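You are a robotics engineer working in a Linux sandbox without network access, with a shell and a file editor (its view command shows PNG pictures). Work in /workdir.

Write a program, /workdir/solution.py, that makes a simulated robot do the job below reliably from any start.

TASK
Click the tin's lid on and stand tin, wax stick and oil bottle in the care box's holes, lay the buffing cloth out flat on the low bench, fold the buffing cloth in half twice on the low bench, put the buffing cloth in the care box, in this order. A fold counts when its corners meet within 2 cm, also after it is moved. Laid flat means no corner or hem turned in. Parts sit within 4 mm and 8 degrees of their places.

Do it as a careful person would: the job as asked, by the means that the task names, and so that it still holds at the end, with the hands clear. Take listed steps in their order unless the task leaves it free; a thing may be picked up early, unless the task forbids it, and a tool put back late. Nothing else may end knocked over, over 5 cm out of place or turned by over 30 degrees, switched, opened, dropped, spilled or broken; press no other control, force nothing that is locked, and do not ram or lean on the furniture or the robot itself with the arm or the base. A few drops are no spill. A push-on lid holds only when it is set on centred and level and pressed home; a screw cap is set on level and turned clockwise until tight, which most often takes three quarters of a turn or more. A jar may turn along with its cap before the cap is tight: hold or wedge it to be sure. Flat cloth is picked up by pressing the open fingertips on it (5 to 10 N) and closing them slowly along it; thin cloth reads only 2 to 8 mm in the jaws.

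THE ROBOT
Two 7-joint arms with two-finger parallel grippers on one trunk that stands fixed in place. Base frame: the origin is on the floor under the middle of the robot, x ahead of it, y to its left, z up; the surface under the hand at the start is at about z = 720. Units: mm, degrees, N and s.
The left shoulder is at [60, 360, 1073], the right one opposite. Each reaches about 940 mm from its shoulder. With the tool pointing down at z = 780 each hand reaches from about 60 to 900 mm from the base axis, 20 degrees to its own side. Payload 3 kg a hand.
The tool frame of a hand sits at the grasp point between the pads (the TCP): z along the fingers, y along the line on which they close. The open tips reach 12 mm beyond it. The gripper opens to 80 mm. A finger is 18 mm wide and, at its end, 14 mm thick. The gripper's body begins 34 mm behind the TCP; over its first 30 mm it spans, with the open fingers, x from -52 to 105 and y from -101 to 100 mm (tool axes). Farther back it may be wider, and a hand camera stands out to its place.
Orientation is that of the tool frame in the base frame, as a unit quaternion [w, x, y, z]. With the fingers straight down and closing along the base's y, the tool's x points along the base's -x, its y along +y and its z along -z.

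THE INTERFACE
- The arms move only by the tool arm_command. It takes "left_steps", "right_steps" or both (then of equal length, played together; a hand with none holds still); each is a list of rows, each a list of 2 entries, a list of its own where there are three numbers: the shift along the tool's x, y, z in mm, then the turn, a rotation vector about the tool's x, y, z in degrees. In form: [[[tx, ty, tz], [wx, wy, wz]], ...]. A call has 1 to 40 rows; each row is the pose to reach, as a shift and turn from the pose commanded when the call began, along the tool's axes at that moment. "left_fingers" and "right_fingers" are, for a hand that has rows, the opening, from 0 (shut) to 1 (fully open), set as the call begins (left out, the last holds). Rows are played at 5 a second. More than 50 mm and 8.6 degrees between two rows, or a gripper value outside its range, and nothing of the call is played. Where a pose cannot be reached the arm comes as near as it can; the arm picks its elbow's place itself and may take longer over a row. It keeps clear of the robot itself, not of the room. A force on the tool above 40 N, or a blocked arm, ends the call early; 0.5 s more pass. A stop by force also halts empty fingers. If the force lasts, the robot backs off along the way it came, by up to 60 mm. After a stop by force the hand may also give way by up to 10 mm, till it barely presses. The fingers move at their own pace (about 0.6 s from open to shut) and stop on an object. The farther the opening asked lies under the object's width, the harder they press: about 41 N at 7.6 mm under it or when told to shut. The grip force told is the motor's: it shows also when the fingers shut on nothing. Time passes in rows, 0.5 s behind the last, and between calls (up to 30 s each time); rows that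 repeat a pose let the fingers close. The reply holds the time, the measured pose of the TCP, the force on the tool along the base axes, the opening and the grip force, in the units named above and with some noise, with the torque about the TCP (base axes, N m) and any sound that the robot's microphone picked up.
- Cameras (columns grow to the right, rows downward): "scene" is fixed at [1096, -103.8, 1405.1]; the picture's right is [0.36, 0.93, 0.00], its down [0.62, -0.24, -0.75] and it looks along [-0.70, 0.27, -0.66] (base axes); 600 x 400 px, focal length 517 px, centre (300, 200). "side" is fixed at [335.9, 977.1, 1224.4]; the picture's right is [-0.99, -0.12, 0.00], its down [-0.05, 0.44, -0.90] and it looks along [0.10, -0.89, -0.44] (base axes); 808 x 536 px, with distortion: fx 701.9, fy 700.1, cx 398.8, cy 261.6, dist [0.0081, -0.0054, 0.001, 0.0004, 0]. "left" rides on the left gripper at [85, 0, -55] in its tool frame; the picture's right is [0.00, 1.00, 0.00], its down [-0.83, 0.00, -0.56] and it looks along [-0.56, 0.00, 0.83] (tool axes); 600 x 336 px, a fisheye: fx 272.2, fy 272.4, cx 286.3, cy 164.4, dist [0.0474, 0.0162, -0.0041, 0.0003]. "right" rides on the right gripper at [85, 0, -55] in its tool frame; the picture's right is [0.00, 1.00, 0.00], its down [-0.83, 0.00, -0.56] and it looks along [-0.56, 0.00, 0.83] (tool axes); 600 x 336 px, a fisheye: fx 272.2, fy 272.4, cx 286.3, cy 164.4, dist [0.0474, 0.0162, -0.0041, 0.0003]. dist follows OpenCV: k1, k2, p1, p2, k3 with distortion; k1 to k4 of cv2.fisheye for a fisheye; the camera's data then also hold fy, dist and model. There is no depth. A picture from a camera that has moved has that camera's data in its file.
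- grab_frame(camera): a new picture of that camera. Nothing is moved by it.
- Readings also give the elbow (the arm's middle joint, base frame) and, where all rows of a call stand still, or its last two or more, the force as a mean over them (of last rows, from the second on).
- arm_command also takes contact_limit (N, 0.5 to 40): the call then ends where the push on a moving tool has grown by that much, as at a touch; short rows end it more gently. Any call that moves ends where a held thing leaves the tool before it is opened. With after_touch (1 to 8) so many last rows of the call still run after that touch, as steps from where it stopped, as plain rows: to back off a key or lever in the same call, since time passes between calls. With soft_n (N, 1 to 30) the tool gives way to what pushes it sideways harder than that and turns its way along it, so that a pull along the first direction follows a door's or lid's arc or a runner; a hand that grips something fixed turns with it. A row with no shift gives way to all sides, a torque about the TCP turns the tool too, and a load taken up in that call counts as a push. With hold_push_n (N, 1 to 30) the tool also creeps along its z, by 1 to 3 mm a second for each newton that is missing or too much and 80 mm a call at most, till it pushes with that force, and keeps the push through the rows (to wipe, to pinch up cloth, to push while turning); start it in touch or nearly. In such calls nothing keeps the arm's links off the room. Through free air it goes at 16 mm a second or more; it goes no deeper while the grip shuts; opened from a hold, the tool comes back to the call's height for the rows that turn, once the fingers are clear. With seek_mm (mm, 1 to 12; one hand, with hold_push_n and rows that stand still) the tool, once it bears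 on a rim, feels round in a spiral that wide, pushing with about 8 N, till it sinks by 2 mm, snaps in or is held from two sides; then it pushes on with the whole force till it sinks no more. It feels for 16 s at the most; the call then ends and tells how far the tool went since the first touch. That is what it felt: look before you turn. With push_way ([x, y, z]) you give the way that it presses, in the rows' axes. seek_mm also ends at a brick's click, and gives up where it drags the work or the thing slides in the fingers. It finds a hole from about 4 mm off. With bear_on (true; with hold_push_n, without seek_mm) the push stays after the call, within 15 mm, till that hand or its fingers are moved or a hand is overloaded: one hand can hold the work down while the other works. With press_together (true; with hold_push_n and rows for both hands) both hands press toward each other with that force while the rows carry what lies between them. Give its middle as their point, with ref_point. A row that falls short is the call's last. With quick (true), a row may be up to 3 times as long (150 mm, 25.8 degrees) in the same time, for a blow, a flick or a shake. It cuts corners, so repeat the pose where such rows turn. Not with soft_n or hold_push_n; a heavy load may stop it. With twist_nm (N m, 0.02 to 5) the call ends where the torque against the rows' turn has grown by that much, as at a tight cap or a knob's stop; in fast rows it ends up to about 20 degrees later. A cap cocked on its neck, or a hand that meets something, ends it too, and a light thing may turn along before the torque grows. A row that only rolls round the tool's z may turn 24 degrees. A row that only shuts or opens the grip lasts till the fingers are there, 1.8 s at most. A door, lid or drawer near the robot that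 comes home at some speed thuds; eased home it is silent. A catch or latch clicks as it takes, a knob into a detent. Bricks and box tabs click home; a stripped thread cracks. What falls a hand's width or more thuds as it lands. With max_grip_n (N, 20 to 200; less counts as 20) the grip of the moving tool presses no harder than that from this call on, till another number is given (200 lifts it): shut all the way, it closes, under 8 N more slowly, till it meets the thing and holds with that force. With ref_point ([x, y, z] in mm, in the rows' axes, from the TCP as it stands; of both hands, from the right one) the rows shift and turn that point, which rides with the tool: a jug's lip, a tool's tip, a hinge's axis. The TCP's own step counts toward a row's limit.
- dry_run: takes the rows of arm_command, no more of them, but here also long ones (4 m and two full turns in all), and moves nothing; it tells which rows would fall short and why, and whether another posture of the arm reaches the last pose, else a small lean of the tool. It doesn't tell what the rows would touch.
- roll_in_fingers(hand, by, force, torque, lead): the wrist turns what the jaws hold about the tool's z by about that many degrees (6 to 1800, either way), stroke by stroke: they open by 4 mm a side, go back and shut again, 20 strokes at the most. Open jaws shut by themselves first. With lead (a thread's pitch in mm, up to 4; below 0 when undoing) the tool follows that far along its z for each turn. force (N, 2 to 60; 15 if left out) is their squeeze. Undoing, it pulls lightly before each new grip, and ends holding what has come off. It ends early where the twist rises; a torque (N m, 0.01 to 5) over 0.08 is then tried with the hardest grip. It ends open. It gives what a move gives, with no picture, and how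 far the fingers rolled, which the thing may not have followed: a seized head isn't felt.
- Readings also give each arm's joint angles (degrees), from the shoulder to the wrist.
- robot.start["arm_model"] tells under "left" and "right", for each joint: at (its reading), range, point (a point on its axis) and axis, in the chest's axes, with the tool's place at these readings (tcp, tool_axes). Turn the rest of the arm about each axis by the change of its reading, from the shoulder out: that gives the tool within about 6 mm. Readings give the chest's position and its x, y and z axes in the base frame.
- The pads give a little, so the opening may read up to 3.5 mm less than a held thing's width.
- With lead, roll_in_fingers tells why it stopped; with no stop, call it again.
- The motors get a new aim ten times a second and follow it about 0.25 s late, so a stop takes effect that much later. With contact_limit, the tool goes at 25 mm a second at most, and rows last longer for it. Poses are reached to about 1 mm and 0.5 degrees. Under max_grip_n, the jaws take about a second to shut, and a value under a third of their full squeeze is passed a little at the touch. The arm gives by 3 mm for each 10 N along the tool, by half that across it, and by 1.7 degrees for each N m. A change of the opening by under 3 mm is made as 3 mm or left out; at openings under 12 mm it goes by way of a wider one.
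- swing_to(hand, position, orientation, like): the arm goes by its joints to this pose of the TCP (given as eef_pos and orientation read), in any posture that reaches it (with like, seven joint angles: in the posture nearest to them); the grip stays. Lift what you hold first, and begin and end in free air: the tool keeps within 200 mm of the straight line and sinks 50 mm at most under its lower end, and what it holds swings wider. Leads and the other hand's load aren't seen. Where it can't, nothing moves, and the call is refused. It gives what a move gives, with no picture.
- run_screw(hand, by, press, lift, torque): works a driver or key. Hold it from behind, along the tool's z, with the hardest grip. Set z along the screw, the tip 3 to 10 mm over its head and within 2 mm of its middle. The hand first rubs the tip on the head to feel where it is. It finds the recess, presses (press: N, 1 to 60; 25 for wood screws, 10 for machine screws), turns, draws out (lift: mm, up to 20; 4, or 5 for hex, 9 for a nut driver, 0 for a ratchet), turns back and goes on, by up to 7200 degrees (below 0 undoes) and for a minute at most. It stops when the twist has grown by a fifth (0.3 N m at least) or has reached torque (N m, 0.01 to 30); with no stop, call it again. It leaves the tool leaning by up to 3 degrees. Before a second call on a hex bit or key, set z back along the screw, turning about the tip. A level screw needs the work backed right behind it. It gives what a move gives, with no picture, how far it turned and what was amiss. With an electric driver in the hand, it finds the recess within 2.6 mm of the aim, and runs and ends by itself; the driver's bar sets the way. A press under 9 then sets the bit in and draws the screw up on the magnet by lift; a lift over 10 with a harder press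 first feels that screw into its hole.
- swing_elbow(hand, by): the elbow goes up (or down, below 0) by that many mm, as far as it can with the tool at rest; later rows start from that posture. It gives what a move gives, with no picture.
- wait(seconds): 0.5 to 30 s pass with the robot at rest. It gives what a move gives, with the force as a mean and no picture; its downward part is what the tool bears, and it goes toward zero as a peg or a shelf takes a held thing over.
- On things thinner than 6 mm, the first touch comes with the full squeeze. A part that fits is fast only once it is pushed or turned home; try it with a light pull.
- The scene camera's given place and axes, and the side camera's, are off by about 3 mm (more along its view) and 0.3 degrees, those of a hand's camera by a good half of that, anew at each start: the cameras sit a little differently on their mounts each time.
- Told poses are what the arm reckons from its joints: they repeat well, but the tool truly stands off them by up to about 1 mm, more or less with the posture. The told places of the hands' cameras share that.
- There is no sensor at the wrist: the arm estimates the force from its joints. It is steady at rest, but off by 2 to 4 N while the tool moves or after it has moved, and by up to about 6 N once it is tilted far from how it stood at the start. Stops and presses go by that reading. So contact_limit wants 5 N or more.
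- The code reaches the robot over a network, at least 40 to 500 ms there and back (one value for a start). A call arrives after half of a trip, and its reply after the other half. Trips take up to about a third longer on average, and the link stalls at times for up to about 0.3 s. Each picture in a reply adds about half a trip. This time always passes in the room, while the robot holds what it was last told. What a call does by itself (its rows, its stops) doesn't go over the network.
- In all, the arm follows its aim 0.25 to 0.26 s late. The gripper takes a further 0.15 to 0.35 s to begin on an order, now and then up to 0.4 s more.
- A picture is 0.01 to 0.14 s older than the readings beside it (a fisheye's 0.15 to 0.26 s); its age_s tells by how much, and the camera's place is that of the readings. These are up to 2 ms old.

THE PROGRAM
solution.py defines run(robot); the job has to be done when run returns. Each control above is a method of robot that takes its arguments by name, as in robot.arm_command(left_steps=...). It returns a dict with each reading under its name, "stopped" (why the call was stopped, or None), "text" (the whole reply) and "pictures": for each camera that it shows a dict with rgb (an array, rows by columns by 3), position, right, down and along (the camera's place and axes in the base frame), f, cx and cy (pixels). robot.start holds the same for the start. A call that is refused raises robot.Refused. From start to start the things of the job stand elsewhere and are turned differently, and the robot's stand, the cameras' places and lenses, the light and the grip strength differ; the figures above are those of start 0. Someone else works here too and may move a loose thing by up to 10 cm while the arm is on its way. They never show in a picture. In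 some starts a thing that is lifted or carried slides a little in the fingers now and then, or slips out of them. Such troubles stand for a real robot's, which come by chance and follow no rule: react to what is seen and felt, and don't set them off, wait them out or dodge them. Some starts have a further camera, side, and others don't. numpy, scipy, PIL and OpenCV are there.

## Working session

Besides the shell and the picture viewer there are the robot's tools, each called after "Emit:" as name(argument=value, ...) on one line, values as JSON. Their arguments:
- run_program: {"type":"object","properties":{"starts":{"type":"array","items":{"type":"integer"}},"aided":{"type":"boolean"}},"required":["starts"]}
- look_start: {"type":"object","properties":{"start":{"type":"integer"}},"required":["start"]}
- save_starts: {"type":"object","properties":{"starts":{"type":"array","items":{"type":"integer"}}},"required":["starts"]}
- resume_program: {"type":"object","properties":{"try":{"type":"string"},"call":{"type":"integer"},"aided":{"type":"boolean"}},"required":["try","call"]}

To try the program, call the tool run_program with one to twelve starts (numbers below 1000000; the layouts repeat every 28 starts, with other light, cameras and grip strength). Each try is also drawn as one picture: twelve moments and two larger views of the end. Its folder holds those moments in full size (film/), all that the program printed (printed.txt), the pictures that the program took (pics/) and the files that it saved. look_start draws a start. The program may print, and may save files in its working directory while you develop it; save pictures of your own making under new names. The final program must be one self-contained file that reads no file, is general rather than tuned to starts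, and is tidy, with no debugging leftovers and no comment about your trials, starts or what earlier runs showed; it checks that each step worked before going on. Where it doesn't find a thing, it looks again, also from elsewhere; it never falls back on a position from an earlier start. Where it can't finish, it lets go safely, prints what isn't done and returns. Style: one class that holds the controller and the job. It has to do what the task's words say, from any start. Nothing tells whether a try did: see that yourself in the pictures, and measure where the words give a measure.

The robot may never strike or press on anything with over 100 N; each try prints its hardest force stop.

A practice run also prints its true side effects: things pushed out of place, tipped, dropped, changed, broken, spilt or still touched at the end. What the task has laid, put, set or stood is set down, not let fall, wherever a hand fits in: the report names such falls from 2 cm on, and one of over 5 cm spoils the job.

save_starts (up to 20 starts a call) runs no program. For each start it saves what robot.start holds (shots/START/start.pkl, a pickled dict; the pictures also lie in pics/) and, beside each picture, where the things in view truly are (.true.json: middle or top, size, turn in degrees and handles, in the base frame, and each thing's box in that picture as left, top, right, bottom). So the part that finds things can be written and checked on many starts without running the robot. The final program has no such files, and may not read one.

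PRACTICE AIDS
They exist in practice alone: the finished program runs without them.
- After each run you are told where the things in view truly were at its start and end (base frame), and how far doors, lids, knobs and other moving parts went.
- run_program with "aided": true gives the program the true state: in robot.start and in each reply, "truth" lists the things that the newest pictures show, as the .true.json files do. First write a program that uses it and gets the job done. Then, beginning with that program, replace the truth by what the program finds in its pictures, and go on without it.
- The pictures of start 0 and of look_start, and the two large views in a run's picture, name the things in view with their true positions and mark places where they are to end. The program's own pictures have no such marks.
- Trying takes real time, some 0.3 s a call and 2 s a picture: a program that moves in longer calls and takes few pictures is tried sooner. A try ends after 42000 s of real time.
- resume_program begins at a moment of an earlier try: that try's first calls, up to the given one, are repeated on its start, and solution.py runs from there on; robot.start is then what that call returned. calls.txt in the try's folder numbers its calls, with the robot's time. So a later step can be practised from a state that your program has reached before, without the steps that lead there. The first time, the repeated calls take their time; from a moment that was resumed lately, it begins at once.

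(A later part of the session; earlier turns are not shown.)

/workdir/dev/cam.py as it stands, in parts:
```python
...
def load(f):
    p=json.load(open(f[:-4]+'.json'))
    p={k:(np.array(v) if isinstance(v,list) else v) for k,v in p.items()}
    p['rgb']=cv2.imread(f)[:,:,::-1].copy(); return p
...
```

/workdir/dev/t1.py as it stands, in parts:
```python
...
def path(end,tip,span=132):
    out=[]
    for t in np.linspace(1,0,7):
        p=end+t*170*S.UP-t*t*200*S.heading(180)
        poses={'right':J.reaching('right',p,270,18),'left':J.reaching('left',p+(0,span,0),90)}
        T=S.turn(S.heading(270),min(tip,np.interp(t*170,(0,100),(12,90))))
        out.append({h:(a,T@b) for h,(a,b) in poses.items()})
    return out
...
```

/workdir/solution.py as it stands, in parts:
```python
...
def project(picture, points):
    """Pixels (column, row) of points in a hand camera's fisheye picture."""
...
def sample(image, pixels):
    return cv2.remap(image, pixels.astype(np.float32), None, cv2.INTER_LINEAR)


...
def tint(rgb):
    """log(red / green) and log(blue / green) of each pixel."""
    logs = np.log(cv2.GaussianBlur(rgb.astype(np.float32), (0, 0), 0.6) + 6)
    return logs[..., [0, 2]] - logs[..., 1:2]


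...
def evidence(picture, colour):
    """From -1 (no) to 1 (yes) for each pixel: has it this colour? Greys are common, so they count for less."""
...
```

```bash
cd /workdir; cat src/g_rigid.py
```

```text
    # ---------------------------------------------------------------- finding the box and the things

    def in_box(self, x, y, z):
        return self.box.middle + self.box.axes @ (x, y, z)

    def seat(self, name):
        return self.in_box(*HOLES[name][:2], FLOOR + height(name) / 2)

    def in_hole(self, name, pose):
        return name in HOLES and tilt(pose) < 1 and np.linalg.norm(pose.middle - self.seat(name)) < 5

    def find_box(self):
        """Finds the box, and how far the left camera sits off its told place; tells whether the box has been moved."""
        self.park('right')
        old = self.box
        stowed = [name for name, pose in self.things.items() if self.in_hole(name, pose)]
        targets = [(540, 60), (540, -120), (560, 240), (660, 60), (440, 0)]
        for target in [None, old.middle + (30, 80, 0), *targets] if old else targets:
            box = old if target is None else spot_box(self.overlook(at(target, INSERT), 440, 180))
            if not box:
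                continue
            over = box.middle + box.axes @ (5, 116, INSERT + 150 + (60 if self.load else 0))
            box, error, contrast = fit_box([self.look('left', (over, tool(side))) for side in (235, 145, 55)], box)
            log('box', box.middle.round(1), round(azimuth(box.axes[:, 0]), 1), 'camera', error.round(1), 'contrast %.2f' % contrast)  #D
            if contrast > 0.5:
                self.box = box
                self.bench = at(box.middle, BENCH) if old is None else self.bench
                self.camera_error['left'] += error
                self.things.update({name: SimpleNamespace(middle=self.seat(name), axes=box.axes) for name in stowed})
                return old is None or np.linalg.norm(box.middle - old.middle) > 5
        raise RuntimeError('the care box was not found')

    def box_in_place(self, picture):
        box, _, contrast = fit_box([picture], self.box)
        shift = box.middle + 116 * box.axes[:, 1] - self.in_box(0, 116, 0)
        log('    box check', shift.round(1), 'contrast %.2f' % contrast)  #D
        return contrast > 0.3 and np.linalg.norm(shift) < 5

    def survey(self, names, around=None):
        """Looks for things from three sides: all over the board and the bench, or close round a point."""
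        self.rise('left', 880)
        self.unwind('left')
        if around is None:
            views = [(self.in_box(-20, 200, BOARD), 320, 90, 30), (self.in_box(0, 200, BOARD), 320, 180, 30),
                     (self.in_box(50, 150, BOARD), 430, 180, 0)]
        else:
            views = [(around, 260, 80, 15), (around, 260, 190, 15), (around, 280, 135, -10),
                     (around, 300, 180, 35), (around, 300, 120, 35)]
        poses = [pose for pose in (self.viewpoint(*view) for view in views) if at_ease('left', pose)][:3]
        pictures = [self.look('left', pose) for pose in poses if self.can_follow('left', [pose])][::-1]
        for name in names:
            self.things.pop(name, None)
        for name in sorted(names, key=list(PROFILES).index):
            pose = search(name, pictures, self.box, self.things) if len(pictures) > 1 else None
            dev_thing(self, name, pose, 'survey')  #D
            if pose and pose.match > (0.5 if name == 'lid' else 0.08):
                self.things[name] = pose

    def find(self, name):
        """Makes sure that a thing's place is known; unless it stands upright, it is looked at from close by."""
        for around in (None, self.in_box(-60, 330, BOARD), self.in_box(200, 200, BOARD), self.in_box(0, 0, BOARD)):
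            if name not in self.things:
                self.survey([name], around)
        if name in self.things and tilt(self.things[name]) > 1:
            self.survey([name], self.things[name].middle)
        if name not in self.things:
            raise RuntimeError(f'the {name} was not found')
        return self.things[name]

    def confirm(self, name, picture):
        """Refits a thing in a close picture, and tells how far it moved; forgets it if it is no longer there."""
        old = self.things.pop(name)
        middle, spread = old.middle, np.array([4, 4, 0, 0, 0, 8])
        if tilt(old) < 1:
            middle = at(middle, terrain(self.box, outside(name, old)).max() + height(name) / 2)
        above = RIM - 4 if self.in_hole(name, old) else 0
        pose = climb(matcher(name, [picture], 4, self.things, above=above), middle, old.axes, spread)
        pose = climb(matcher(name, [picture], 1.5, self.things, above=above), pose.middle, pose.axes, spread / 4, 8, 30)
        dev_thing(self, name, pose, 'confirm')  #D
        if pose.match < (0.6 if name == 'lid' else 0.15):
            raise RuntimeError(f'the {name} is no longer in its place')
        self.things[name] = pose
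        return np.linalg.norm(pose.middle - old.middle)

    def obstacles(self, name, pose, ground):
        """Points of what stands round a pose, but for the named thing and the ground that it rests on."""
        points = grid(pose[0] - 250, pose[0] + 250, 0, 3).reshape(-1, 3)
        points[:, 2] = terrain(self.box, points)
        level = points[:, 2] <= ground + 1
        points[level & (np.linalg.norm(points[:, :2] - pose[0][:2], axis=1) < 75), 2] -= 10
        keep = ~level | (np.arange(len(points)) % 7 == 0)
        return np.vstack([points[keep]] + [outside(other, p) for other, p in self.things.items() if other != name])

    def choose(self, hand, name, poses, width, ground, before=(), enough=8):
        """Of some poses, the first that is clear enough of all else and in reach; failing that, the clearest."""
        gaps = [min(hand_gap(pose, width, self.obstacles(name, pose, ground)), enough) for pose in poses]
        order = [k for k in np.argsort(np.negative(gaps), kind='stable') if gaps[k] > 0.5 and at_ease(hand, poses[k])]
        for k in order[:10]:
            if self.can_follow(hand, [*before, raised(poses[k], 100), poses[k]]):
                log('   chose', k, 'gap %.1f' % gaps[k], 'side %.0f' % twist(hand, *poses[k])[1])  #D
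                return poses[k]
        return None

    # ---------------------------------------------------------------- picking and placing

    def grip_poses(self, name, lean=0):
        """Ways to take a thing: from above if it stands, else across it with the hand leaning toward its top."""
        thing = self.things[name]
        axis = thing.axes[:, 2]
        if tilt(thing) < 1:
            point = thing.middle + (GRIP_HEIGHT[name] - height(name) / 2) * UP
            sides = np.arange(45, 300, 15.0) if name != 'stick' else azimuth(thing.axes[:, 0]) + np.arange(0, 360, 90)
            return [(point, tool(side)) for side in sorted(sides, key=lambda side: abs(wrap(side - 165)))]
        point = thing.middle + axis * (height(name) / 2 - (12 if squat(name) else 18))
        point[2] = max(point[2], outside(name, thing)[:, 2].min() + 14.5 + 9 * np.sin(np.radians(lean)))
        return [(point, tool(azimuth(axis) + flip, lean, azimuth(-axis))) for flip in (0, 180)]

    def ground_under(self, name):
        return terrain(self.box, outside(name, self.things[name])).min()

    def pick(self, hand, name, grip):
        """Takes a thing by the given pose, which follows the thing if a last look shows it a little elsewhere."""
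        width = 2 * radius(name)
        self.rise(hand, 865)
        hover = raised(grip, max(outside(name, self.things[name])[:, 2].max() + 45 - grip[0][2], 60))
        self.move({hand: (at(grip[0], max(hover[0][2], 865)), grip[1])}, {hand: hover}, rest=2, fingers={hand: 80})
        old = self.things[name]
        if self.confirm(name, self.picture(hand)) > 12:
            raise RuntimeError(f'the {name} has been moved')
        thing = self.things[name]
        spin = thing.axes @ old.axes.T if name == 'stick' or tilt(thing) > 1 else np.eye(3)
        grip = thing.middle + spin @ (grip[0] - old.middle), spin @ grip[1]
        self.settle(hand, raised(grip, 32), fingers={hand: min(width + 18, 80)})
        if self.move({hand: grip}, step=8, contact_limit=8):
            self.things.pop(name)
            raise RuntimeError(f'the fingers met something on the way to the {name}')
        self.stay([hand], 3, 0)
        del self.things[name]
        if abs(self.opening(hand) - width + 1) > 5:
            raise RuntimeError(f'the {name} is not in the fingers')
        position, axes = self.pose(hand)
        middle = (thing.middle - position) @ axes * (1, 0, 1)
        self.load = SimpleNamespace(name=name, hand=hand, middle=middle, axes=axes.T @ thing.axes)

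    def holding_at(self, middle, axes):
        """The hand's pose, turned as given, that puts the middle of its load at a point."""
        return middle - axes @ self.load.middle, axes

    def carry(self, pose, over=0):
        """Carries the load to a pose, clear of what stands on the way."""
        hand, name = self.load.hand, self.load.name
        start = self.aim[hand]
        way = np.linspace(start[0], pose[0], 20)
        tops = [outside(other, thing)[:, 2].max() for other, thing in self.things.items()
                if np.linalg.norm(way[:, :2] - thing.middle[:2], axis=1).min() < 85]
        z = max(max([RIM, *tops]) + 14 + GRIP_HEIGHT[name], 820, start[0][2] + over)
        self.move({hand: (at(start[0], z), start[1])}, {hand: (at(pose[0], max(z, pose[0][2])), pose[1])},
                  {hand: pose}, step=30, rest=2)

    def release(self, spare=20):
        hand, self.load = self.load.hand, None
        self.stay([hand], 2, min(self.opening(hand) + spare, 80))
        position, axes = self.aim[hand]
        self.move({hand: (position - 35 * axes[:, 2], axes)}, step=12)

    def set_down(self, pose):
        """Sets the load down at a pose, by touch, and lets go."""
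        hand, name = self.load.hand, self.load.name
        self.carry(raised(pose, 15))
        self.move({hand: raised(pose, -12)}, step=4, contact_limit=6)
        position, axes = self.pose(hand)
        self.things[name] = SimpleNamespace(middle=position + axes @ self.load.middle, axes=axes @ self.load.axes)
        self.release()

    def free_spots(self, name):
        """Places on the bench in front of the board that the left hand reaches with ease."""
        spots = [self.in_box(x, y, BENCH) for x in (215, 245, 275) for y in (150, 200, 100, 50, 0, -50)]
        spots = [spot for spot in spots if np.linalg.norm(spot[:2] - SHOULDER['left']) < 775
                 and all(np.linalg.norm(spot[:2] - p.middle[:2]) > 90 for o, p in self.things.items() if o != name)]
        return sorted(spots, key=lambda spot: np.linalg.norm(spot[:2] - SHOULDER['left']) > 730)

    def resting_poses(self, name, grip, lean, sides):
        """Poses of a hand with this grip that rest the thing on a free spot, leaning as given toward each side."""
        thing = self.things[name]
        axis = thing.axes[:, 2]
        spin = azimuth(axis) if tilt(thing) > 1 else azimuth(grip[1][:, 0])
        tip = turn(heading(spin + 90), lean - tilt(thing))
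        lowest = ((outside(name, thing) - grip[0]) @ tip.T)[:, 2].min()
        poses = []
        for spot in self.free_spots(name):
            for side in sides:
                change = turn(UP, side - spin) @ tip
                poses.append((at(spot + change @ (grip[0] - thing.middle), BENCH - lowest), change @ grip[1]))
        return poses

    def stand_up(self, name):
        """Moves a thing to a free spot: upright if a hand can manage that, else lying so that it can next time."""
        slope, width, ground = tilt(self.things[name]), 2 * radius(name) + 18, self.ground_under(name)
        rock = 22 if squat(name) else 0
        if slope < 50:
            ways = [(hand, min(slope, lean), 0, range(55, 415, 45)) for hand in SHOULDER for lean in (30, 15, 0)]
        else:
            ways = [('left', 24, rock, (55, 40, 70)), ('left', 0, 90, (55,)), ('right', 0, 90, (55, 145, 190))]
        self.unwind('left')
        for hand, lean, end_lean, sides in ways:
            if hand == 'right':
                self.park('left')
            for option in self.grip_poses(name, lean)[:1 if end_lean < 90 < 2 * slope else 6]:
                grip = self.choose(hand, name, [option], width, ground, enough=3)
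                rest = grip and self.choose(hand, name, self.resting_poses(name, grip, end_lean, sides), width, BENCH,
                                            [raised(grip, 100)])
                if rest:
                    self.pick(hand, name, grip)
                    self.set_down(rest)
                    if hand == 'right':
                        self.park(hand)
                    return self.survey([name], self.things[name].middle)
        self.things.pop(name)
        raise RuntimeError(f'no hand can get at the {name}')

    def standing(self, name, firmly=False):
        """Has a thing stand upright in the left hand's reach, and if asked wholly on one level, as it must to be pressed on."""
        for _ in range(4):
            thing = self.find(name)
            ring = thing.middle + (radius(name) - 2) * np.array([heading(a) for a in range(0, 360, 20)])
            handy = at_ease('left', (at(thing.middle, 880), tool(180)))
            if tilt(thing) < 1 and handy and not (firmly and np.ptp(terrain(self.box, ring)) > 0):
                return
            self.stand_up(name)
        raise RuntimeError(f'the {name} does not stand')

    def take(self, name):
        self.unwind('left')
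        grip = self.choose('left', name, self.grip_poses(name), 2 * radius(name) + 18, self.ground_under(name))
        if grip is None:
            self.things.pop(name)
            raise RuntimeError(f'the left hand cannot get at the {name}')
        self.pick('left', name, grip)

    def put_aside(self):
        """Sets the load down on a free spot, turned as it is."""
        hand, name = self.load.hand, self.load.name
        axes = self.aim[hand][1]
        lowest = outside(name, SimpleNamespace(middle=0, axes=axes @ self.load.axes))[:, 2].min()
        poses = [self.holding_at(at(spot, BENCH - lowest), axes) for spot in self.free_spots(name)]
        pose = self.choose(hand, name, poses, 2 * radius(name) + 18, BENCH)
        if pose is None:
            raise RuntimeError(f'there is no free spot for the {name}')
        self.set_down(pose)

    # ---------------------------------------------------------------- lid, tin, wax stick and bottle

    def over_tin(self, axes):
        """The hand's pose, turned as given, with the lid in it home on the tin."""
        rise = height('tin') - height('open tin') / 2 - height('lid') / 2
        return self.holding_at(self.things['open tin'].middle + rise * UP, axes)

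    def press_lid(self, home):
        """Sets the lid on, feels for the rim if it sits high, and presses; tells whether it clicked."""
        self.settle('left', raised(home, 16))
        self.sounds = ''
        self.move({'left': raised(home, -6)}, step=3, contact_limit=6)
        log('   lid touch', (self.pose('left')[0] - home[0]).round(1))  #D
        touch = self.pose('left')[0][2]
        if touch > home[0][2] + 4:
            self.stay(['left'], 3, hold_push_n=10, seek_mm=4)
            log('   lid seek', (self.pose('left')[0] - home[0]).round(1))  #D
        if 'snap' not in self.sounds and self.pose('left')[0][2] < max(home[0][2] + 6.5, touch - 4):
            self.stay(['left'], 8, hold_push_n=30)
            if 'snap' not in self.sounds:
                self.move({'left': raised(self.aim['left'], -16)}, step=1, contact_limit=40)
        log('   lid pressed', (self.pose('left')[0] - home[0]).round(1), self.sounds)  #D
        return 'snap' in self.sounds

    def close_tin(self):
        """Clicks the lid on, and is left holding the shut tin by it."""
        self.standing('open tin', firmly=True)
        self.standing('lid')
        self.take('lid')
        side = azimuth(self.aim['left'][1][:, 0])
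        sides = sorted(np.arange(45, 300, 15.0), key=lambda s: abs(wrap(s - side)))
        home = self.choose('left', 'open tin', [self.over_tin(tool(s)) for s in sides], 70, BOARD)
        if home is None:
            raise RuntimeError('the lid cannot be brought over the tin')
        for shift in (0, 2.5, -2.5):
            self.carry(raised(home, 70))
            if self.confirm('open tin', self.picture('left')) > 12:
                raise RuntimeError('the tin has been moved')
            home = self.over_tin(home[1])
            if self.press_lid((home[0] + shift * home[1][:, 0], home[1])):
                position, axes = self.pose('left')
                self.load.name, self.lid_on = 'tin', True
                self.load.middle = (self.things.pop('open tin').middle + 2 * UP - position) @ axes * (1, 0, 1)
                self.load.middle[2] = GRIP_HEIGHT['tin'] - height('tin') / 2
                return self.move({'left': raised(self.aim['left'], 30)})
        raise RuntimeError('the lid did not click')

    def over_hole(self, name):
        """The hand's pose with its load in the hole."""
        axes = self.aim['left'][1]
        if name == 'stick':
            spins = wrap(azimuth(self.box.axes[:, 0]) - azimuth((axes @ self.load.axes)[:, 0]) + np.arange(0, 360, 90))
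        else:
            spins = np.arange(-180, 180, 6.0)
        poses = [self.holding_at(self.seat(name), turn(UP, spin) @ axes) for spin in sorted(spins, key=abs)]
        home = self.choose('left', name, poses, self.opening('left') + 7, FLOOR, enough=3)
        if home is None:
            raise RuntimeError(f'the {name} cannot be brought over its hole')
        return home

    def stow(self, name):
        """Stands a thing in its hole."""
        if not self.load:
            if self.in_hole(name, self.find(name)):
                return
            self.standing(name)
            self.take(name)
        home, depth = self.over_hole(name), INSERT - FLOOR
        self.carry(raised(home, depth + 30))
        if not self.box_in_place(self.picture('left')):
            self.rise('left', 950)
            self.take_stock()
            home = self.over_hole(name)
            self.carry(raised(home, depth + 30))
        self.settle('left', raised(home, depth + 6))
        self.move({'left': raised(home, -6)}, step=3, contact_limit=6)
        log('   insert', name, (self.pose('left')[0] - home[0]).round(1))  #D
        if self.pose('left')[0][2] > home[0][2] + 5:
            self.stay(['left'], 3, hold_push_n=8, seek_mm=4)
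            log('   seek', name, (self.pose('left')[0] - home[0]).round(1))  #D
        if self.pose('left')[0][2] > home[0][2] + 10:
            raise RuntimeError(f'the {name} did not go into its hole')
        self.things[name] = SimpleNamespace(middle=self.seat(name), axes=self.box.axes)
        self.release(7)
        self.move({'left': raised(home, 70)}, rest=2, fingers={'left': 80})
        self.confirm(name, self.picture('left'))
        if not self.in_hole(name, self.things[name]):
            del self.things[name]
            raise RuntimeError(f'the {name} does not stand in its hole')
```

```bash
cd /workdir; cat dev/story.sh; ls runs | tail -14; grep -n -v "^  #" runs/021_start170/log.txt | head -70 | cut -c1-200
```

```text
#!/bin/bash
for d in "$@"; do echo "== $d $(head -1 $d/log.txt | cut -c9-)"; grep -E "sheet|ERROR|apex|FATAL|  == " $d/log.txt | sed -e 's/TRUE open/T/' -e 's/  sheet area/ s/' -e 's/ top [0-9]*//' -e 's/ diag.*\] z/ z/' | cut -c1-140; done
019_start146
020_start146
021_start168
021_start170
021_start171
021_start172
021_start173
021_start175
021_start177
021_start179
021_start180
021_start185
021_start188
021_start191
4:    spot 0.53
11:box [500.9  20.1   0. ] -0.1 camera [ 1.2 -2.3] contrast 0.78
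20:    survey lid [488.9 237.3 742.7] tilt 0 az -114 match 0.86 err [ 0.9 -0.7 -0.3] true tilt 0
21:    survey bottle [601.2 237.  783.1] tilt 0 az 8 match 0.13 err [ 1.2 -1.   0.1] true tilt 0
22:    survey open tin [387.5 304.8 746.8] tilt 34 az 89 match 0.47 err [ 0.5 -0.2 -0.2] true tilt 33
23:    survey stick [546.1 237.  768.3] tilt 0 az -82 match 0.18 err [ 1.1 -1.   0.3] true tilt 0
30:    survey open tin [387.4 304.5 746.9] tilt 34 az 90 match 0.51 err [ 0.4 -0.5 -0.1] true tilt 33
31:   chose 0 gap 3.0 side 90
32:   chose 0 gap 8.0 side 55
35:    confirm open tin [386.7 301.3 746.9] tilt 34 az 90 match 0.48 err [-0.3 -3.7 -0.1] true tilt 33
51:    survey open tin [721.5 171.5 734.7] tilt 0 az 147 match 0.44 err [ 2.5  0.5 -2.3] true tilt 0
54:   chose 3 gap 4.8 side 135
57:    confirm lid [488.5 238.1 743. ] tilt 0 az -119 match 0.91 err [0.5 0.1 0. ] true tilt 0
62:   chose 0 gap 8.0 side 135
65:    confirm open tin [720.6 171.3 737. ] tilt 0 az 132 match 0.53 err [1.6 0.3 0. ] true tilt 0
69:   lid touch [ 0.2 -0.3  3.3]
71:   lid pressed [ 1.8 -0.4 -0.9] snap
73:   chose 5 gap 3.0 side 117
76:    box check [ 0.1 -0.1  0. ] contrast 0.78
80:   insert tin [-0.7 -0.5 -0.5]
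85:    confirm tin [435.1 134.8 762. ] tilt 0 az -8 match 0.92 err [ 1.1 -0.2  2. ] true tilt 0
86:   chose 3 gap 8.0 side 8
90:    confirm stick [545.  237.7 768. ] tilt 0 az -81 match 0.08 err [ 0.  -0.3  0. ] true tilt 0
91:ERROR the stick is no longer in its place
102:box [500.7  20.1   0. ] -0.1 camera [ 0.1 -0.2] contrast 0.78
109:    survey stick [546.  237.1 767.8] tilt 0 az -172 match 0.18 err [ 1.  -0.9 -0.2] true tilt 0
110:   chose 3 gap 8.0 side 8
113:    confirm stick [545.3 237.6 768. ] tilt 0 az -171 match 0.09 err [ 0.3 -0.4  0. ] true tilt 0
114:ERROR the stick is no longer in its place
125:box [500.8  19.9   0. ] -0.1 camera [-0.1  0.1] contrast 0.79
132:    survey stick [546.1 236.8 768.2] tilt 0 az -82 match 0.18 err [ 1.1 -1.2  0.2] true tilt 0
134:   chose 3 gap 8.0 side 8
137:    confirm stick [545.9 238.  768. ] tilt 0 az -81 match 0.06 err [ 0.9 -0.   0. ] true tilt 0
138:ERROR the stick is no longer in its place
149:box [500.6  20.1   0. ] -0.1 camera [-0.1 -0. ] contrast 0.80
156:    survey stick [546.  236.9 768.1] tilt 0 az -83 match 0.18 err [ 1.  -1.1  0.1] true tilt 0
157:   chose 3 gap 8.0 side 7
160:    confirm stick [545.3 238.2 768. ] tilt 0 az -80 match 0.02 err [0.3 0.2 0. ] true tilt 0
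161:FATAL step(*arguments)
162:  File "solution.py", line 978, in stow
163:    self.take(name)
164:    ~~~~~~~~~^^^^^^
165:  File "solution.py", line 899, in take
166:    self.pick('left', name, grip)
167:    ~~~~~~~~~^^^^^^^^^^^^^^^^^^^^
168:  File "solution.py", line 789, in pick
169:    if self.confirm(name, self.picture(hand)) > 12:
170:       ~~~~~~~~~~~~^^^^^^^^^^^^^^^^^^^^^^^^^^
171:  File "solution.py", line 742, in confirm
172:    raise RuntimeError(f'the {name} is no longer in its place')
173:RuntimeError: the stick is no longer in its place
174:
185:box [500.8  20.1   0. ] -0.1 camera [0.1 0. ] contrast 0.79
188:     cloth [[466, 627, 721], [498, 487, 721], [589, 458, 774], [418, 545, 721]] top 786.0 open 0.18
191:     cloth [[466, 627, 721], [498, 487, 721], [589, 458, 774], [418, 545, 721]] top 786.0 open 0.18
192:  sheet area 0.18 [177. 199.  83. 155.] stray 36 [] TRUE open 0.18 top 786 sides [144, 109, 199, 95] diag [216, 99] z [1, 1, 54, 1]
193:    corner [405. 508.] angle 73 [ 4.  24.2]
194:    corner [478. 634.] angle 90 [ 6.5 13.8]
195:   chose 0 gap 8.0 side 177
196:    handle [504. 522.] taken [513. 534.]
202:    pinched 40 [1.7]
206:     cloth [[516, 365, 1244], [465, 288, 1071], [471, 325, 1053], [502, 390, 1211]] top 1393.0 open 0.1
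211:     cloth [[512, 367, 1172], [462, 288, 1000], [465, 317, 982], [497, 392, 1140]] top 1322.0 open 0.1
214:     cloth [[512, 367, 1172], [463, 289, 1000], [466, 318, 982], [497, 392, 1140]] top 1322.0 open 0.1
217:     cloth [[513, 367, 1172], [462, 290, 1000], [465, 319, 982], [498, 393, 1140]] top 1322.0 open 0.1
218:    tip [463. 320. 984.] miss 1.0 true [2, -1, -2] z [-2, 15, 155, 187]
230:     cloth [[438, 596, 727], [354, 338, 725], [365, 312, 770], [453, 601, 724]] top 779.0 open 0.25
231:    corner [438. 406.] angle 45 [ 6.  37.7]
232:    apex [438. 406. 722.] from held 108 length 335
233:ERROR no neighbouring corner came out
```

```bash
cd /workdir; for s in 168 172 173 191; do echo == $s; grep -n -i "force on\|above 40\|blocked" runs/021_start$s/log.txt | cut -c1-260 | head -12; done
```

```text
== 168
33:  #29 l t=51.2 rt=155 n=7 contac at [716.  70. 747.] err [ 0.5  0.2 12.6] 0.3 F [-1. -1. -0.] op 50.8 J [24, 56, 0, 81, 0, 43, -101] stopped in row 6 (left hand): the force on the tool changed by as much as was asked; the commanded pose now lies on the row'
57:  #53 l t=86.3 rt=271 n=8 contac at [718.  72. 762.] err [ 0.9 -0.2  7.7] 0.1 F [-0. -1.  0.] op 53.6 J [33, 55, -12, 82, 14, 45, -43] stopped in row 8 (left hand): the force on the tool changed by as much as was asked; the commanded pose now lies on the ro
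68:  #61 l t=101.1 rt=343 n=10 contac at [436.  36. 784.] err [0.2 0.4 6. ] 0.0 F [-0.  0. -0.] op 53.6 J [51, 25, -8, 137, 10, 19, -26] stopped in row 10 (left hand): the force on the tool changed by as much as was asked; the commanded pose now lies on the ro
90:  #79 l t=126.3 rt=414 n=10 contac at [510.  37. 797.] err [ 0.  -0.3  6. ] 0.3 F [-1.  0.  0.] op 19.2 J [32, 28, 4, 126, -4, 26, -141] stopped in row 10 (left hand): the force on the tool changed by as much as was asked; the commanded pose now lies on the
111:  #96 l t=151.9 rt=492 n=10 contac at [571.  36. 808.] err [-0.1 -0.5  5.8] 0.1 F [-2. -0.  0.] op 33.2 J [51, 34, -18, 114, 18, 34, 5] stopped in row 10 (left hand): the force on the tool changed by as much as was asked; the commanded pose now lies on the
287:  #201 l t=351.6 rt=1895 n=14 contac at [ 460.  564. 1082.] err [ 0.  -9.4  0.5] 0.4 F [-0. -3. -1.] op 2.8 J [-5, -18, -20, 136, -7, 62, -112] stopped in row 14 (left hand): the force on the tool changed by as much as was asked; the commanded pose now lie
602:  #367 l t=683.8 rt=3962 n=20 contac at [ 460.  526. 1082.] err [  0.2 -47.3  -0.1] 0.1 F [ 0. -4. -1.] op 2.4 J [-38, -21, 15, 138, 6, 62, -117] stopped in row 13 (left hand): the force on the tool changed by as much as was asked; the commanded pose now l
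790:  #452 r t=856.4 rt=5130 n=2 hold_p at [524. 248. 736.] err [0.4 2.1 0.3] 0.2 F [-2. -2.  3.] op 4.0 J [38, 63, 18, 78, -6, 27, -41] stopped in row 1 (left hand): the force on the tool passed its limit at 40 N (the readings are from after the stop); the co
791:  #452 l t=856.4 rt=5130 n=2 hold_p at [526. 384. 735.] err [0.5 0.  0. ] 0.2 F [-8. -1. 28.] op 2.4 J [-1, 30, -1, 140, 5, 10, -98] stopped in row 1 (left hand): the force on the tool passed its limit at 40 N (the readings are from after the stop); the co
792:  #453 r t=857.9 rt=5147 n=2 hold_p at [525. 250. 737.] err [0.9 1.7 0.1] 0.1 F [-1. -2.  2.] op 4.0 J [38, 64, 18, 77, -6, 28, -41] stopped in row 2 (left hand): the force on the tool passed its limit at 40 N (the readings are from after the stop); the co
793:  #453 l t=857.9 rt=5147 n=2 hold_p at [527. 384. 736.] err [1.2 0.  1.2] 0.1 F [-0. -0. -1.] op 2.4 J [-1, 30, -1, 140, 5, 10, -97] stopped in row 2 (left hand): the force on the tool passed its limit at 40 N (the readings are from after the stop); the co
917:  #525 l t=1002.8 rt=6087 n=20 contac at [ 463.  526. 1082.] err [  2.6 -47.7  -0.4] 0.4 F [-0. -3. -1.] op 3.2 J [-46, -21, 22, 138, 8, 63, -120] stopped in row 13 (left hand): the force on the tool changed by as much as was asked; the commanded pose now 
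== 172
43:  #41 r t=70.5 rt=211 n=7 contac at [667.  72. 746.] err [ 0.5 -0.2 12.3] 0.1 F [-0.  2.  2.] op 51.1 J [26, 61, 12, 75, -14, 42, -13] stopped in row 6 (right hand): the force on the tool changed by as much as was asked; the commanded pose now lies on the r
72:  #73 l t=119.4 rt=356 n=7 contac at [694.  70. 746.] err [-0.1 -0.2  9.1] 0.3 F [ 1. -2.  0.] op 51.1 J [40, 64, -7, 71, -42, 67, -50] stopped in row 7 (left hand): the force on the tool changed by as much as was asked; the commanded pose now lies on the r
99:  #100 l t=156.0 rt=461 n=8 contac at [695.  68. 762.] err [ 0.7 -0.1  7.1] 0.0 F [-1. -1.  0.] op 53.8 J [18, 52, 8, 88, -9, 41, -15] stopped in row 8 (left hand): the force on the tool changed by as much as was asked; the commanded pose now lies on the ro
110:  #108 l t=168.2 rt=515 n=10 contac at [385.  33. 800.] err [ 0.5  0.5 22.5] 0.3 F [ 0. -0.  0.] op 53.8 J [27, 19, 15, 144, -16, 18, -6] stopped in row 5 (left hand): the force on the tool changed by as much as was asked; the commanded pose now lies on th
175:  #171 l t=264.4 rt=819 n=7 contac at [671.  80. 734.] err [ 0.   0.7 11.8] 0.2 F [-0. -1. -0.] op 19.9 J [19, 51, 6, 94, -8, 35, -95] stopped in row 5 (left hand): the force on the tool changed by as much as was asked; the commanded pose now lies on the r
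203:  #202 l t=307.9 rt=948 n=7 contac at [720.  63. 762.] err [-0.5  0.1  9.6] 0.2 F [-0. -2.  2.] op 19.4 J [58, 71, -31, 72, -42, 60, -54] stopped in row 6 (left hand): the force on the tool changed by as much as was asked; the commanded pose now lies on th
230:  #229 l t=343.1 rt=1063 n=10 contac at [459.  35. 797.] err [-0.  -0.1  6.1] 0.2 F [1. 1. 1.] op 19.6 J [33, 24, 6, 133, -5, 23, 43] stopped in row 10 (left hand): the force on the tool changed by as much as was asked; the commanded pose now lies on the r
251:  #246 l t=363.9 rt=1136 n=10 contac at [521.  35. 810.] err [ 1.  -0.2  7.8] 0.2 F [ 0.  0. -0.] op 33.2 J [28, 28, 6, 124, -8, 29, 26] stopped in row 10 (left hand): the force on the tool changed by as much as was asked; the commanded pose now lies on th
318:  #287 l t=442.5 rt=1836 n=21 contac at [ 462.  556. 1082.] err [  1.5 -15.1   0. ] 0.4 F [-2. -2. -0.] op 2.5 J [11, -22, -35, 136, -13, 64, -105] stopped in row 20 (left hand): the force on the tool changed by as much as was asked; the commanded pose now
646:  #450 l t=737.9 rt=3530 n=2 hold_p at [431. 320. 735.] err [-0.2 -0.2  0.5] 0.0 F [-2. -1.  0.] op 20.1 J [5, 24, 1, 156, 0, 0, -71] stopped in row 1 (left hand): the force on the tool passed its limit at 40 N (the readings are from after the stop); the c
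812:  #552 l t=936.9 rt=5485 n=15 contac at [ 458.  568. 1082.] err [-1.6 -3.8  0.1] 0.2 F [ 1. -3.  2.] op 2.9 J [-11, -18, -15, 136, -5, 62, -113] stopped in row 15 (left hand): the force on the tool changed by as much as was asked; the commanded pose now li
== 173
37:  #32 l t=47.9 rt=142 n=8 contac at [362.  36. 786.] err [ 0.6 -0.2 14.1] 0.2 F [ 1.  0. -0.] op 53.7 J [33, 20, 11, 146, -15, 15, 13] stopped in row 5 (left hand): the force on the tool changed by as much as was asked; the commanded pose now lies on the ro
49:  #40 l t=63.9 rt=228 n=10 contac at [384. -63. 784.] err [-0.2 -0.7  6. ] 0.1 F [-0. -1. -1.] op 53.7 J [34, 29, 16, 129, -19, 23, -3] stopped in row 10 (left hand): the force on the tool changed by as much as was asked; the commanded pose now lies on the 
69:  #56 l t=85.6 rt=295 n=10 contac at [461. -65. 797.] err [ 0.9 -0.1  5.8] 0.1 F [ 0.  1. -0.] op 19.4 J [14, 37, 31, 117, -34, 35, -111] stopped in row 10 (left hand): the force on the tool changed by as much as was asked; the commanded pose now lies on th
92:  #75 l t=111.3 rt=369 n=10 contac at [523. -65. 808.] err [ 1.1 -0.2  5.9] 0.2 F [ 2.  1. -2.] op 33.4 J [30, 37, 13, 109, -13, 36, 36] stopped in row 10 (left hand): the force on the tool changed by as much as was asked; the commanded pose now lies on the
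211:  #147 l t=241.6 rt=1445 n=20 contac at [ 459.  409. 1081.] err [ -0.9 -63.5  -0.7] 0.4 F [ 0. -4.  1.] op 2.4 J [-19, -27, 11, 144, 6, 62, -102] stopped in row 9 (left hand): the force on the tool changed by as much as was asked; the commanded pose now li
236:  #160 l t=267.7 rt=1567 n=6 hold_p at [480. 306. 735.] err [-0.2  0.5 -3.3] 0.4 F [ 1. -2. -1.] op 31.9 J [2, 27, 3, 147, -13, 6, 14] stopped in row 6 (left hand): the force on the tool passed its limit at 40 N (the readings are from after the stop); the 
283:  #189 l t=323.1 rt=2138 n=16 contac at [ 460.  448. 1082.] err [ -0.3 -24.4   0.2] 0.2 F [ 0.  0. -2.] op 3.1 J [-2, -25, -10, 142, -5, 62, -99] stopped in row 13 (left hand): the force on the tool changed by as much as was asked; the commanded pose now l
374:  #233 l t=403.3 rt=2703 n=11 contac at [ 460.  445. 1082.] err [ -0.1 -27.6  -0.2] 0.3 F [-1. -2. -1.] op 5.3 J [-7, -25, -5, 142, -2, 62, -100] stopped in row 7 (left hand): the force on the tool changed by as much as was asked; the commanded pose now li
446:  #275 l t=487.5 rt=3368 n=20 contac at [ 462.  462. 1081.] err [  2.  -10.1  -0.6] 0.1 F [-0. -2. -1.] op 6.4 J [8, -25, -21, 142, -10, 63, -96] stopped in row 19 (left hand): the force on the tool changed by as much as was asked; the commanded pose now l
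519:  #318 l t=575.4 rt=4320 n=20 contac at [ 459.  454. 1081.] err [ -0.8 -19.   -0.7] 0.4 F [ 1. -4. -1.] op 2.6 J [16, -28, -27, 142, -14, 63, -92] stopped in row 18 (left hand): the force on the tool changed by as much as was asked; the commanded pose now 
630:  #383 l t=693.5 rt=5381 n=20 contac at [ 460.  462. 1082.] err [  0.  -10.5  -0.5] 0.3 F [ 0. -2.  0.] op 3.3 J [11, -26, -23, 142, -11, 63, -96] stopped in row 20 (left hand): the force on the tool changed by as much as was asked; the commanded pose now 
673:  #403 l t=734.5 rt=5705 n=12 contac at [ 460.  456. 1082.] err [ -0.5 -16.1  -0.1] 0.3 F [-2. -3. -2.] op 2.0 J [10, -26, -22, 142, -10, 63, -95] stopped in row 11 (left hand): the force on the tool changed by as much as was asked; the commanded pose now 
== 191
41:  #38 r t=63.9 rt=179 n=7 contac at [661.  70. 747.] err [-0.  -0.1 13.3] 0.2 F [2. 2. 0.] op 50.9 J [28, 63, 10, 68, -10, 54, 29] stopped in row 6 (right hand): the force on the tool changed by as much as was asked; the commanded pose now lies on the row's
70:  #70 l t=110.7 rt=309 n=7 contac at [669.  75. 747.] err [ 0.3 -0.2 13.4] 0.5 F [-1.  0. -2.] op 50.9 J [7, 52, 20, 94, -30, 39, -80] stopped in row 5 (left hand): the force on the tool changed by as much as was asked; the commanded pose now lies on the ro
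100:  #103 l t=159.6 rt=439 n=7 contac at [697.  72. 749.] err [ 0.1 -0.  11.7] 0.2 F [-0.  3. -2.] op 50.9 J [51, 66, -25, 72, -25, 62, -57] stopped in row 6 (left hand): the force on the tool changed by as much as was asked; the commanded pose now lies on th
127:  #130 l t=197.4 rt=557 n=8 contac at [700.  70. 763.] err [ 1.  -0.3  7.2] 0.2 F [ 1. -1. -3.] op 54.0 J [30, 52, -7, 87, 8, 42, -25] stopped in row 8 (left hand): the force on the tool changed by as much as was asked; the commanded pose now lies on the r
138:  #138 l t=211.4 rt=631 n=10 contac at [387.  34. 784.] err [ 0.  -0.4  5.7] 0.2 F [ 0.  2. -3.] op 53.8 J [46, 21, -1, 143, 1, 16, -19] stopped in row 10 (left hand): the force on the tool changed by as much as was asked; the commanded pose now lies on th
160:  #156 l t=235.1 rt=717 n=10 contac at [462.  36. 797.] err [ 0.7 -0.4  5.7] 0.2 F [-0. -0. -3.] op 19.4 J [31, 24, 7, 133, -7, 22, -136] stopped in row 10 (left hand): the force on the tool changed by as much as was asked; the commanded pose now lies on t
181:  #173 l t=258.8 rt=793 n=10 contac at [523.  36. 808.] err [ 0.3 -0.7  5.9] 0.2 F [-0. -0. -2.] op 33.6 J [49, 29, -13, 123, 12, 29, 12] stopped in row 10 (left hand): the force on the tool changed by as much as was asked; the commanded pose now lies on t
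292:  #235 l t=376.8 rt=1900 n=4 hold_p at [412. 551. 734.] err [ 0.3  0.6 -3.1] 0.2 F [-1. -1.  2.] op 3.1 J [-24, 26, -2, 151, 14, 3, -129] stopped in row 4 (left hand): the force on the tool passed its limit at 40 N (the readings are from after the stop); t
293:  #235 r t=376.8 rt=1900 n=4 hold_p at [411. 228. 734.] err [-0.2  1.3 -2.6] 0.3 F [1. 1. 1.] op 2.9 J [58, 53, 1, 91, -2, 37, -30] stopped in row 4 (left hand): the force on the tool passed its limit at 40 N (the readings are from after the stop); the com
294:  #236 l t=377.4 rt=1908 n=2  at [412. 551. 734.] err [-0.1  0.  -0.1] 0.0 F [-1.  1.  1.] op 3.1 J [-24, 26, -2, 151, 14, 3, -129] stopped in row 1 (left hand): the force on the tool passed its limit at 40 N (the readings are from after the stop); the com
295:  #236 r t=377.4 rt=1908 n=2  at [411. 228. 734.] err [-0.1 -0.1  0. ] 0.0 F [2. 1. 1.] op 32.2 J [58, 52, 1, 91, -2, 37, -30] stopped in row 1 (left hand): the force on the tool passed its limit at 40 N (the readings are from after the stop); the commande
361:  #267 r t=424.0 rt=2103 n=6 hold_p at [359. 228. 735.] err [ 0.6  0.7 -2.3] 0.5 F [ 2. -1.  0.] op 0.0 J [61, 49, 2, 98, -4, 33, -24] stopped in row 4 (left hand): the force on the tool passed its limit at 40 N (the readings are from after the stop); the 
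```

```bash
cd /workdir; grep -h "passed its limit" runs/021_start*/log.txt | grep " l t=" | sed -e 's/stopped in row/ROW/' -e 's/the force on.*//' | cut -c1-170; echo; for f in runs/021_start*/printed.txt; do grep -i -h "hardest" $f; done | head -3; ls runs/021_start170 | head -20; cat src/b_colours.py; cat dev/show.py
```

```text
  #452 l t=856.4 rt=5130 n=2 hold_p at [526. 384. 735.] err [0.5 0.  0. ] 0.2 F [-8. -1. 28.] op 2.4 J [-1, 30, -1, 140, 5, 10, -98] ROW 1 (left hand): 
  #453 l t=857.9 rt=5147 n=2 hold_p at [527. 384. 736.] err [1.2 0.  1.2] 0.1 F [-0. -0. -1.] op 2.4 J [-1, 30, -1, 140, 5, 10, -97] ROW 2 (left hand): 
  #450 l t=737.9 rt=3530 n=2 hold_p at [431. 320. 735.] err [-0.2 -0.2  0.5] 0.0 F [-2. -1.  0.] op 20.1 J [5, 24, 1, 156, 0, 0, -71] ROW 1 (left hand): 
  #160 l t=267.7 rt=1567 n=6 hold_p at [480. 306. 735.] err [-0.2  0.5 -3.3] 0.4 F [ 1. -2. -1.] op 31.9 J [2, 27, 3, 147, -13, 6, 14] ROW 6 (left hand): 
  #485 l t=872.1 rt=6180 n=2 hold_p at [371. 455. 734.] err [0.1 0.2 0.3] 0.2 F [ 0. -1.  4.] op 29.9 J [-17, 23, 5, 163, 20, -6, -125] ROW 1 (left hand): 
  #486 l t=873.5 rt=6189 n=2 hold_p at [373. 455. 734.] err [ 1.4  0.1 -0.1] 0.2 F [-2. -1.  8.] op 2.9 J [-16, 23, 4, 163, 20, -6, -125] ROW 2 (left hand): 
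  #235 l t=376.8 rt=1900 n=4 hold_p at [412. 551. 734.] err [ 0.3  0.6 -3.1] 0.2 F [-1. -1.  2.] op 3.1 J [-24, 26, -2, 151, 14, 3, -129] ROW 4 (left hand): 
  #236 l t=377.4 rt=1908 n=2  at [412. 551. 734.] err [-0.1  0.  -0.1] 0.0 F [-1.  1.  1.] op 3.1 J [-24, 26, -2, 151, 14, 3, -129] ROW 1 (left hand): 
  #267 l t=424.0 rt=2103 n=6 hold_p at [362. 558. 738.] err [ 1.1  0.7 -0.5] 0.1 F [-1.  1. -2.] op 0.0 J [-49, 31, 20, 162, 22, -27, -145] ROW 4 (left hand): 
  #297 l t=479.9 rt=2400 n=6 hold_p at [530. 380. 735.] err [ 1.7  0.  -3.8] 0.2 F [-1. -0.  1.] op 43.0 J [-3, 30, 0, 139, -2, 11, -91] ROW 5 (left hand): 
  #298 l t=485.9 rt=2461 n=2 hold_p at [531. 380. 736.] err [1.2 0.2 0.4] 0.3 F [ 0. -0. -1.] op 2.4 J [-3, 30, 0, 139, -2, 10, -91] ROW 2 (left hand): 
  #361 l t=604.6 rt=3250 n=2 hold_p at [435. 340. 734.] err [-0.2  0.2 -0.1] 0.3 F [-0.  2.  2.] op 2.4 J [4, 25, 0, 156, 6, 0, -92] ROW 1 (left hand): 
  #362 l t=606.0 rt=3263 n=2 hold_p at [436. 340. 734.] err [ 0.6 -0.1  0. ] 0.0 F [ 0. -1.  1.] op 2.4 J [4, 25, 0, 155, 6, 0, -92] ROW 2 (left hand): 
  #442 l t=750.0 rt=4579 n=6 hold_p at [467. 526. 734.] err [ 3.1 -0.  -3.1] 0.0 F [-3. -3. 10.] op 40.1 J [-28, 28, 3, 144, -12, 7, -99] ROW 4 (left hand): 

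calls.txt
film
film.png
log.txt
p003_overlook.pkl
p005_find_box.pkl
p007_find_box.pkl
p009_find_box.pkl
p014_survey.pkl
p017_survey.pkl
p020_survey.pkl
p023_survey.pkl
p026_survey.pkl
p029_survey.pkl
p033_pick.pkl
p045_survey.pkl
p048_survey.pkl
p051_survey.pkl
p056_pick.pkl
p063_close_tin.pkl

# Hue, its tolerance and the least saturation, all measured from the colour of the bench.
COLOURS = {'polish': (-76, 11, 0.3), 'wax': (-58, 11, 0.23), 'glass': (-44, 13, 0.18), 'green': (190, 38, 0.15),
           'cap': (124, 30, 0.13), 'cloth': (143, 16, 0.33)}
import sys,pickle,glob,os; sys.path.insert(0,'/workdir/dev')
import numpy as np,cv2
from base1 import ortho,project
from mont import mont
def th(d,name):
    for t in d['truth'] or []:
        if t['name']==name and 'centre' in t: return t
def top(f,res=1.6,z=722,half=290):
    d=pickle.load(open(f,'rb')); t=th(d,'buffing cloth'); c=np.array(t['centre'])
    x0,y0=c[0]-half,c[1]-half
    o=ortho(d['pic'],x0,x0+2*half,y0,y0+2*half,z,res)[:,:,::-1].copy()
    for k in t['own_corners']: cv2.circle(o,(int((k[1]-y0)/res),int((k[0]-x0)/res)),3,(0,0,255),-1)
    cv2.putText(o,f.split('/')[-2][4:]+' '+os.path.basename(f)[1:-4]+' %.2f'%t['lies_open'],(3,14),0,0.5,(0,255,255),1)
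    return o
def raw(f):
    d=pickle.load(open(f,'rb')); t=th(d,'buffing cloth'); o=d['pic']['rgb'][:,:,::-1].copy()
    if t:
      for k in project(d['pic'],np.array(t['own_corners'])): cv2.circle(o,tuple(int(v) for v in np.clip(k,-999,999)),2,(0,0,255),-1)
    cv2.putText(o,f.split('/')[-2][4:]+' '+os.path.basename(f)[1:-4],(3,14),0,0.5,(0,255,255),1)
    return o
if __name__=='__main__':
    mode,cols,sc=sys.argv[1],int(sys.argv[2]),float(sys.argv[3])
    mont([top(f,sc) if mode=='top' else raw(f) for f in sys.argv[4:]],'/workdir/dev/m.png',cols,1 if mode=='top' else sc)
```

```bash
cd /workdir; ls runs/021_start170/*pick*.pkl; cat > dev/t_wax.py <<'E'
import sys,pickle,glob; sys.path.insert(0,'/workdir'); sys.path.insert(0,'/workdir/dev')
import numpy as np,cv2
import solution as S
from types import SimpleNamespace as N
rows=[]
for d in sorted(glob.glob('runs/0[012]*_start*')):
    fs=sorted(glob.glob(d+'/p*_pick.pkl'))
    for f in fs:
        D=pickle.load(open(f,'rb'))
        t=[t for t in D['truth'] or [] if t['name']=='wax stick' and 'centre' in t]
        if not t or t[0]['tilt']>2: continue
        t=t[0]; c=np.array(t['centre'],float)
        hand='left'
        if np.linalg.norm(np.array(D['last']['left_eef_pos'])[:2]-c[:2])>15: continue
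        p=D['pic']; tint=S.tint(p['rgb'])-D['white']
        top=c+(0,0,31)
        px=S.project(p,np.array([[top+(dx,dy,0) for dx in (-3,0,3) for dy in (-3,0,3)]]))
        u,v=np.median(S.sample(tint,px)[0],0)
        rgb=np.median(S.sample(p['rgb'],px)[0],0)
        print(d[5:],'hue %.0f sat %.2f'%(np.degrees(np.arctan2(v,u)),np.hypot(u,v)),rgb,'white',D['white'].round(2))
        break
E
python dev/t_wax.py 2>&1 | awk '{print}' | sort -k5 -n | head -14; grep -h "confirm stick" runs/0{15,21}_start*/log.txt | awk '{for(i=1;i<=NF;i++) if($i=="match") printf "%s ", $(i+1)}'
```

```text
runs/021_start170/p033_pick.pkl
runs/021_start170/p056_pick.pkl
runs/021_start170/p082_pick.pkl
runs/021_start170/p103_pick.pkl
runs/021_start170/p125_pick.pkl
runs/021_start170/p146_pick.pkl
011_start89 hue -51 sat 0.28 [152. 112.  70.] white [ 0.13 -0.23]
021_start180 hue -51 sat 0.28 [144. 106.  69.] white [ 0.11 -0.18]
009_start61 hue -53 sat 0.29 [146. 107.  70.] white [ 0.12 -0.16]
009_start66 hue -52 sat 0.29 [148. 110.  71.] white [ 0.1  -0.18]
011_start94 hue -55 sat 0.29 [157. 119.  78.] white [ 0.1  -0.16]
015_start145 hue -56 sat 0.29 [161. 123.  84.] white [ 0.1  -0.12]
015_start151 hue -51 sat 0.29 [130.  96.  64.] white [ 0.11 -0.15]
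015_start162 hue -54 sat 0.29 [149. 111.  75.] white [ 0.11 -0.13]
021_start185 hue -51 sat 0.29 [140. 102.  64.] white [ 0.12 -0.19]
008_start33 hue -54 sat 0.30 [158. 112.  69.] white [ 0.15 -0.21]
009_start56 hue -54 sat 0.30 [143. 106.  71.] white [ 0.1  -0.15]
009_start65 hue -52 sat 0.30 [144. 106.  67.] white [ 0.11 -0.19]
011_start84 hue -53 sat 0.30 [160. 118.  80.] white [ 0.11 -0.13]
011_start88 hue -53 sat 0.30 [158. 117.  78.] white [ 0.1  -0.15]
0.24 0.43 0.31 0.48 0.60 0.59 0.55 0.53 0.67 0.32 0.49 0.29 0.40 0.32 0.41 0.30 0.48 0.26 0.40 0.22 0.51 0.23 0.45 0.65 0.62 0.48 0.56 0.71 0.37 0.46 0.56 0.25 0.38 0.08 0.09 0.06 0.02 0.55 0.59 0.43 0.51 0.69 0.29 0.60 0.51 0.50 0.69 0.21 0.54 0.58 0.66 0.30 0.51 0.22 0.44 0.23 0.52 0.20 0.45 0.66 0.63 0.57 0.58 0.65 0.60 0.32 0.51 
```

```bash
cd /workdir; python dev/t_wax.py 2>&1 | sort -k3 -n | awk '{printf "%s:%s/%s ", $1,$3,$5}' | sed 's/_start//g'; echo; python - <<'E'
import sys,pickle; sys.path.insert(0,'/workdir'); sys.path.insert(0,'/workdir/dev')
import numpy as np,cv2
import solution as S
ims=[]
for f in ('runs/021_start170/p082_pick.pkl','runs/021_start170/p023_survey.pkl'):
    D=pickle.load(open(f,'rb')); p=D['pic']
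    t=[t for t in D['truth'] if t['name']=='wax stick'][0]
    c=S.project(p,np.array([t['centre']],float))[0].astype(int)
    p=dict(p,tint=S.tint(p['rgb'])-D['white'],clear=np.ones(p['rgb'].shape[:2],np.float32))
    x0,y0=c[0]-70,max(c[1]-70,0)
    a=p['rgb'][y0:y0+140,x0:x0+140,::-1]; e=((S.evidence(p,'wax')+1)*127).astype(np.uint8)[y0:y0+140,x0:x0+140]
    ims.append(np.hstack([a,cv2.cvtColor(e,cv2.COLOR_GRAY2BGR)])); print(D['white'],t)
cv2.imwrite('dev/m.png',cv2.resize(np.vstack(ims),None,fx=2.5,fy=2.5,interpolation=cv2.INTER_NEAREST))
E
```

```text
01187:-60/0.43 021175:-60/0.42 021188:-60/0.45 00976:-59/0.42 01191:-59/0.43 015143:-59/0.44 015160:-59/0.44 021171:-59/0.41 00830:-58/0.32 00963:-58/0.43 021177:-58/0.32 00967:-57/0.31 021168:-57/0.32 021172:-57/0.35 021191:-57/0.33 015140:-56/0.30 015145:-56/0.29 015152:-56/0.30 021173:-56/0.30 021179:-56/0.33 00958:-55/0.32 01185:-55/0.32 01190:-55/0.32 01193:-55/0.32 01194:-55/0.29 01195:-55/0.30 015142:-55/0.31 015146:-55/0.32 015148:-55/0.31 015157:-55/0.31 00833:-54/0.30 00851:-54/0.32 00956:-54/0.30 00975:-54/0.31 00979:-54/0.32 015149:-54/0.30 015162:-54/0.29 00832:-53/0.32 00961:-53/0.29 01184:-53/0.30 01188:-53/0.30 01192:-53/0.30 00965:-52/0.30 00966:-52/0.29 021170:-52/0.30 01189:-51/0.28 015151:-51/0.29 021180:-51/0.28 021185:-51/0.29 00828:-50/0.31 
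[ 0.14166202 -0.21634038] {'name': 'wax stick', 'centre': [545.0, 238.0, 768.0], 'size': [20.0, 20.0, 62.0], 'yaw': -82.0, 'tilt': 0, 'foot_top_z': [737.0, 799.0]}
[ 0.14166202 -0.21634038] {'name': 'wax stick', 'centre': [545.0, 238.0, 768.0], 'size': [20.0, 20.0, 62.0], 'yaw': -82.0, 'tilt': 0, 'foot_top_z': [737.0, 799.0]}
```

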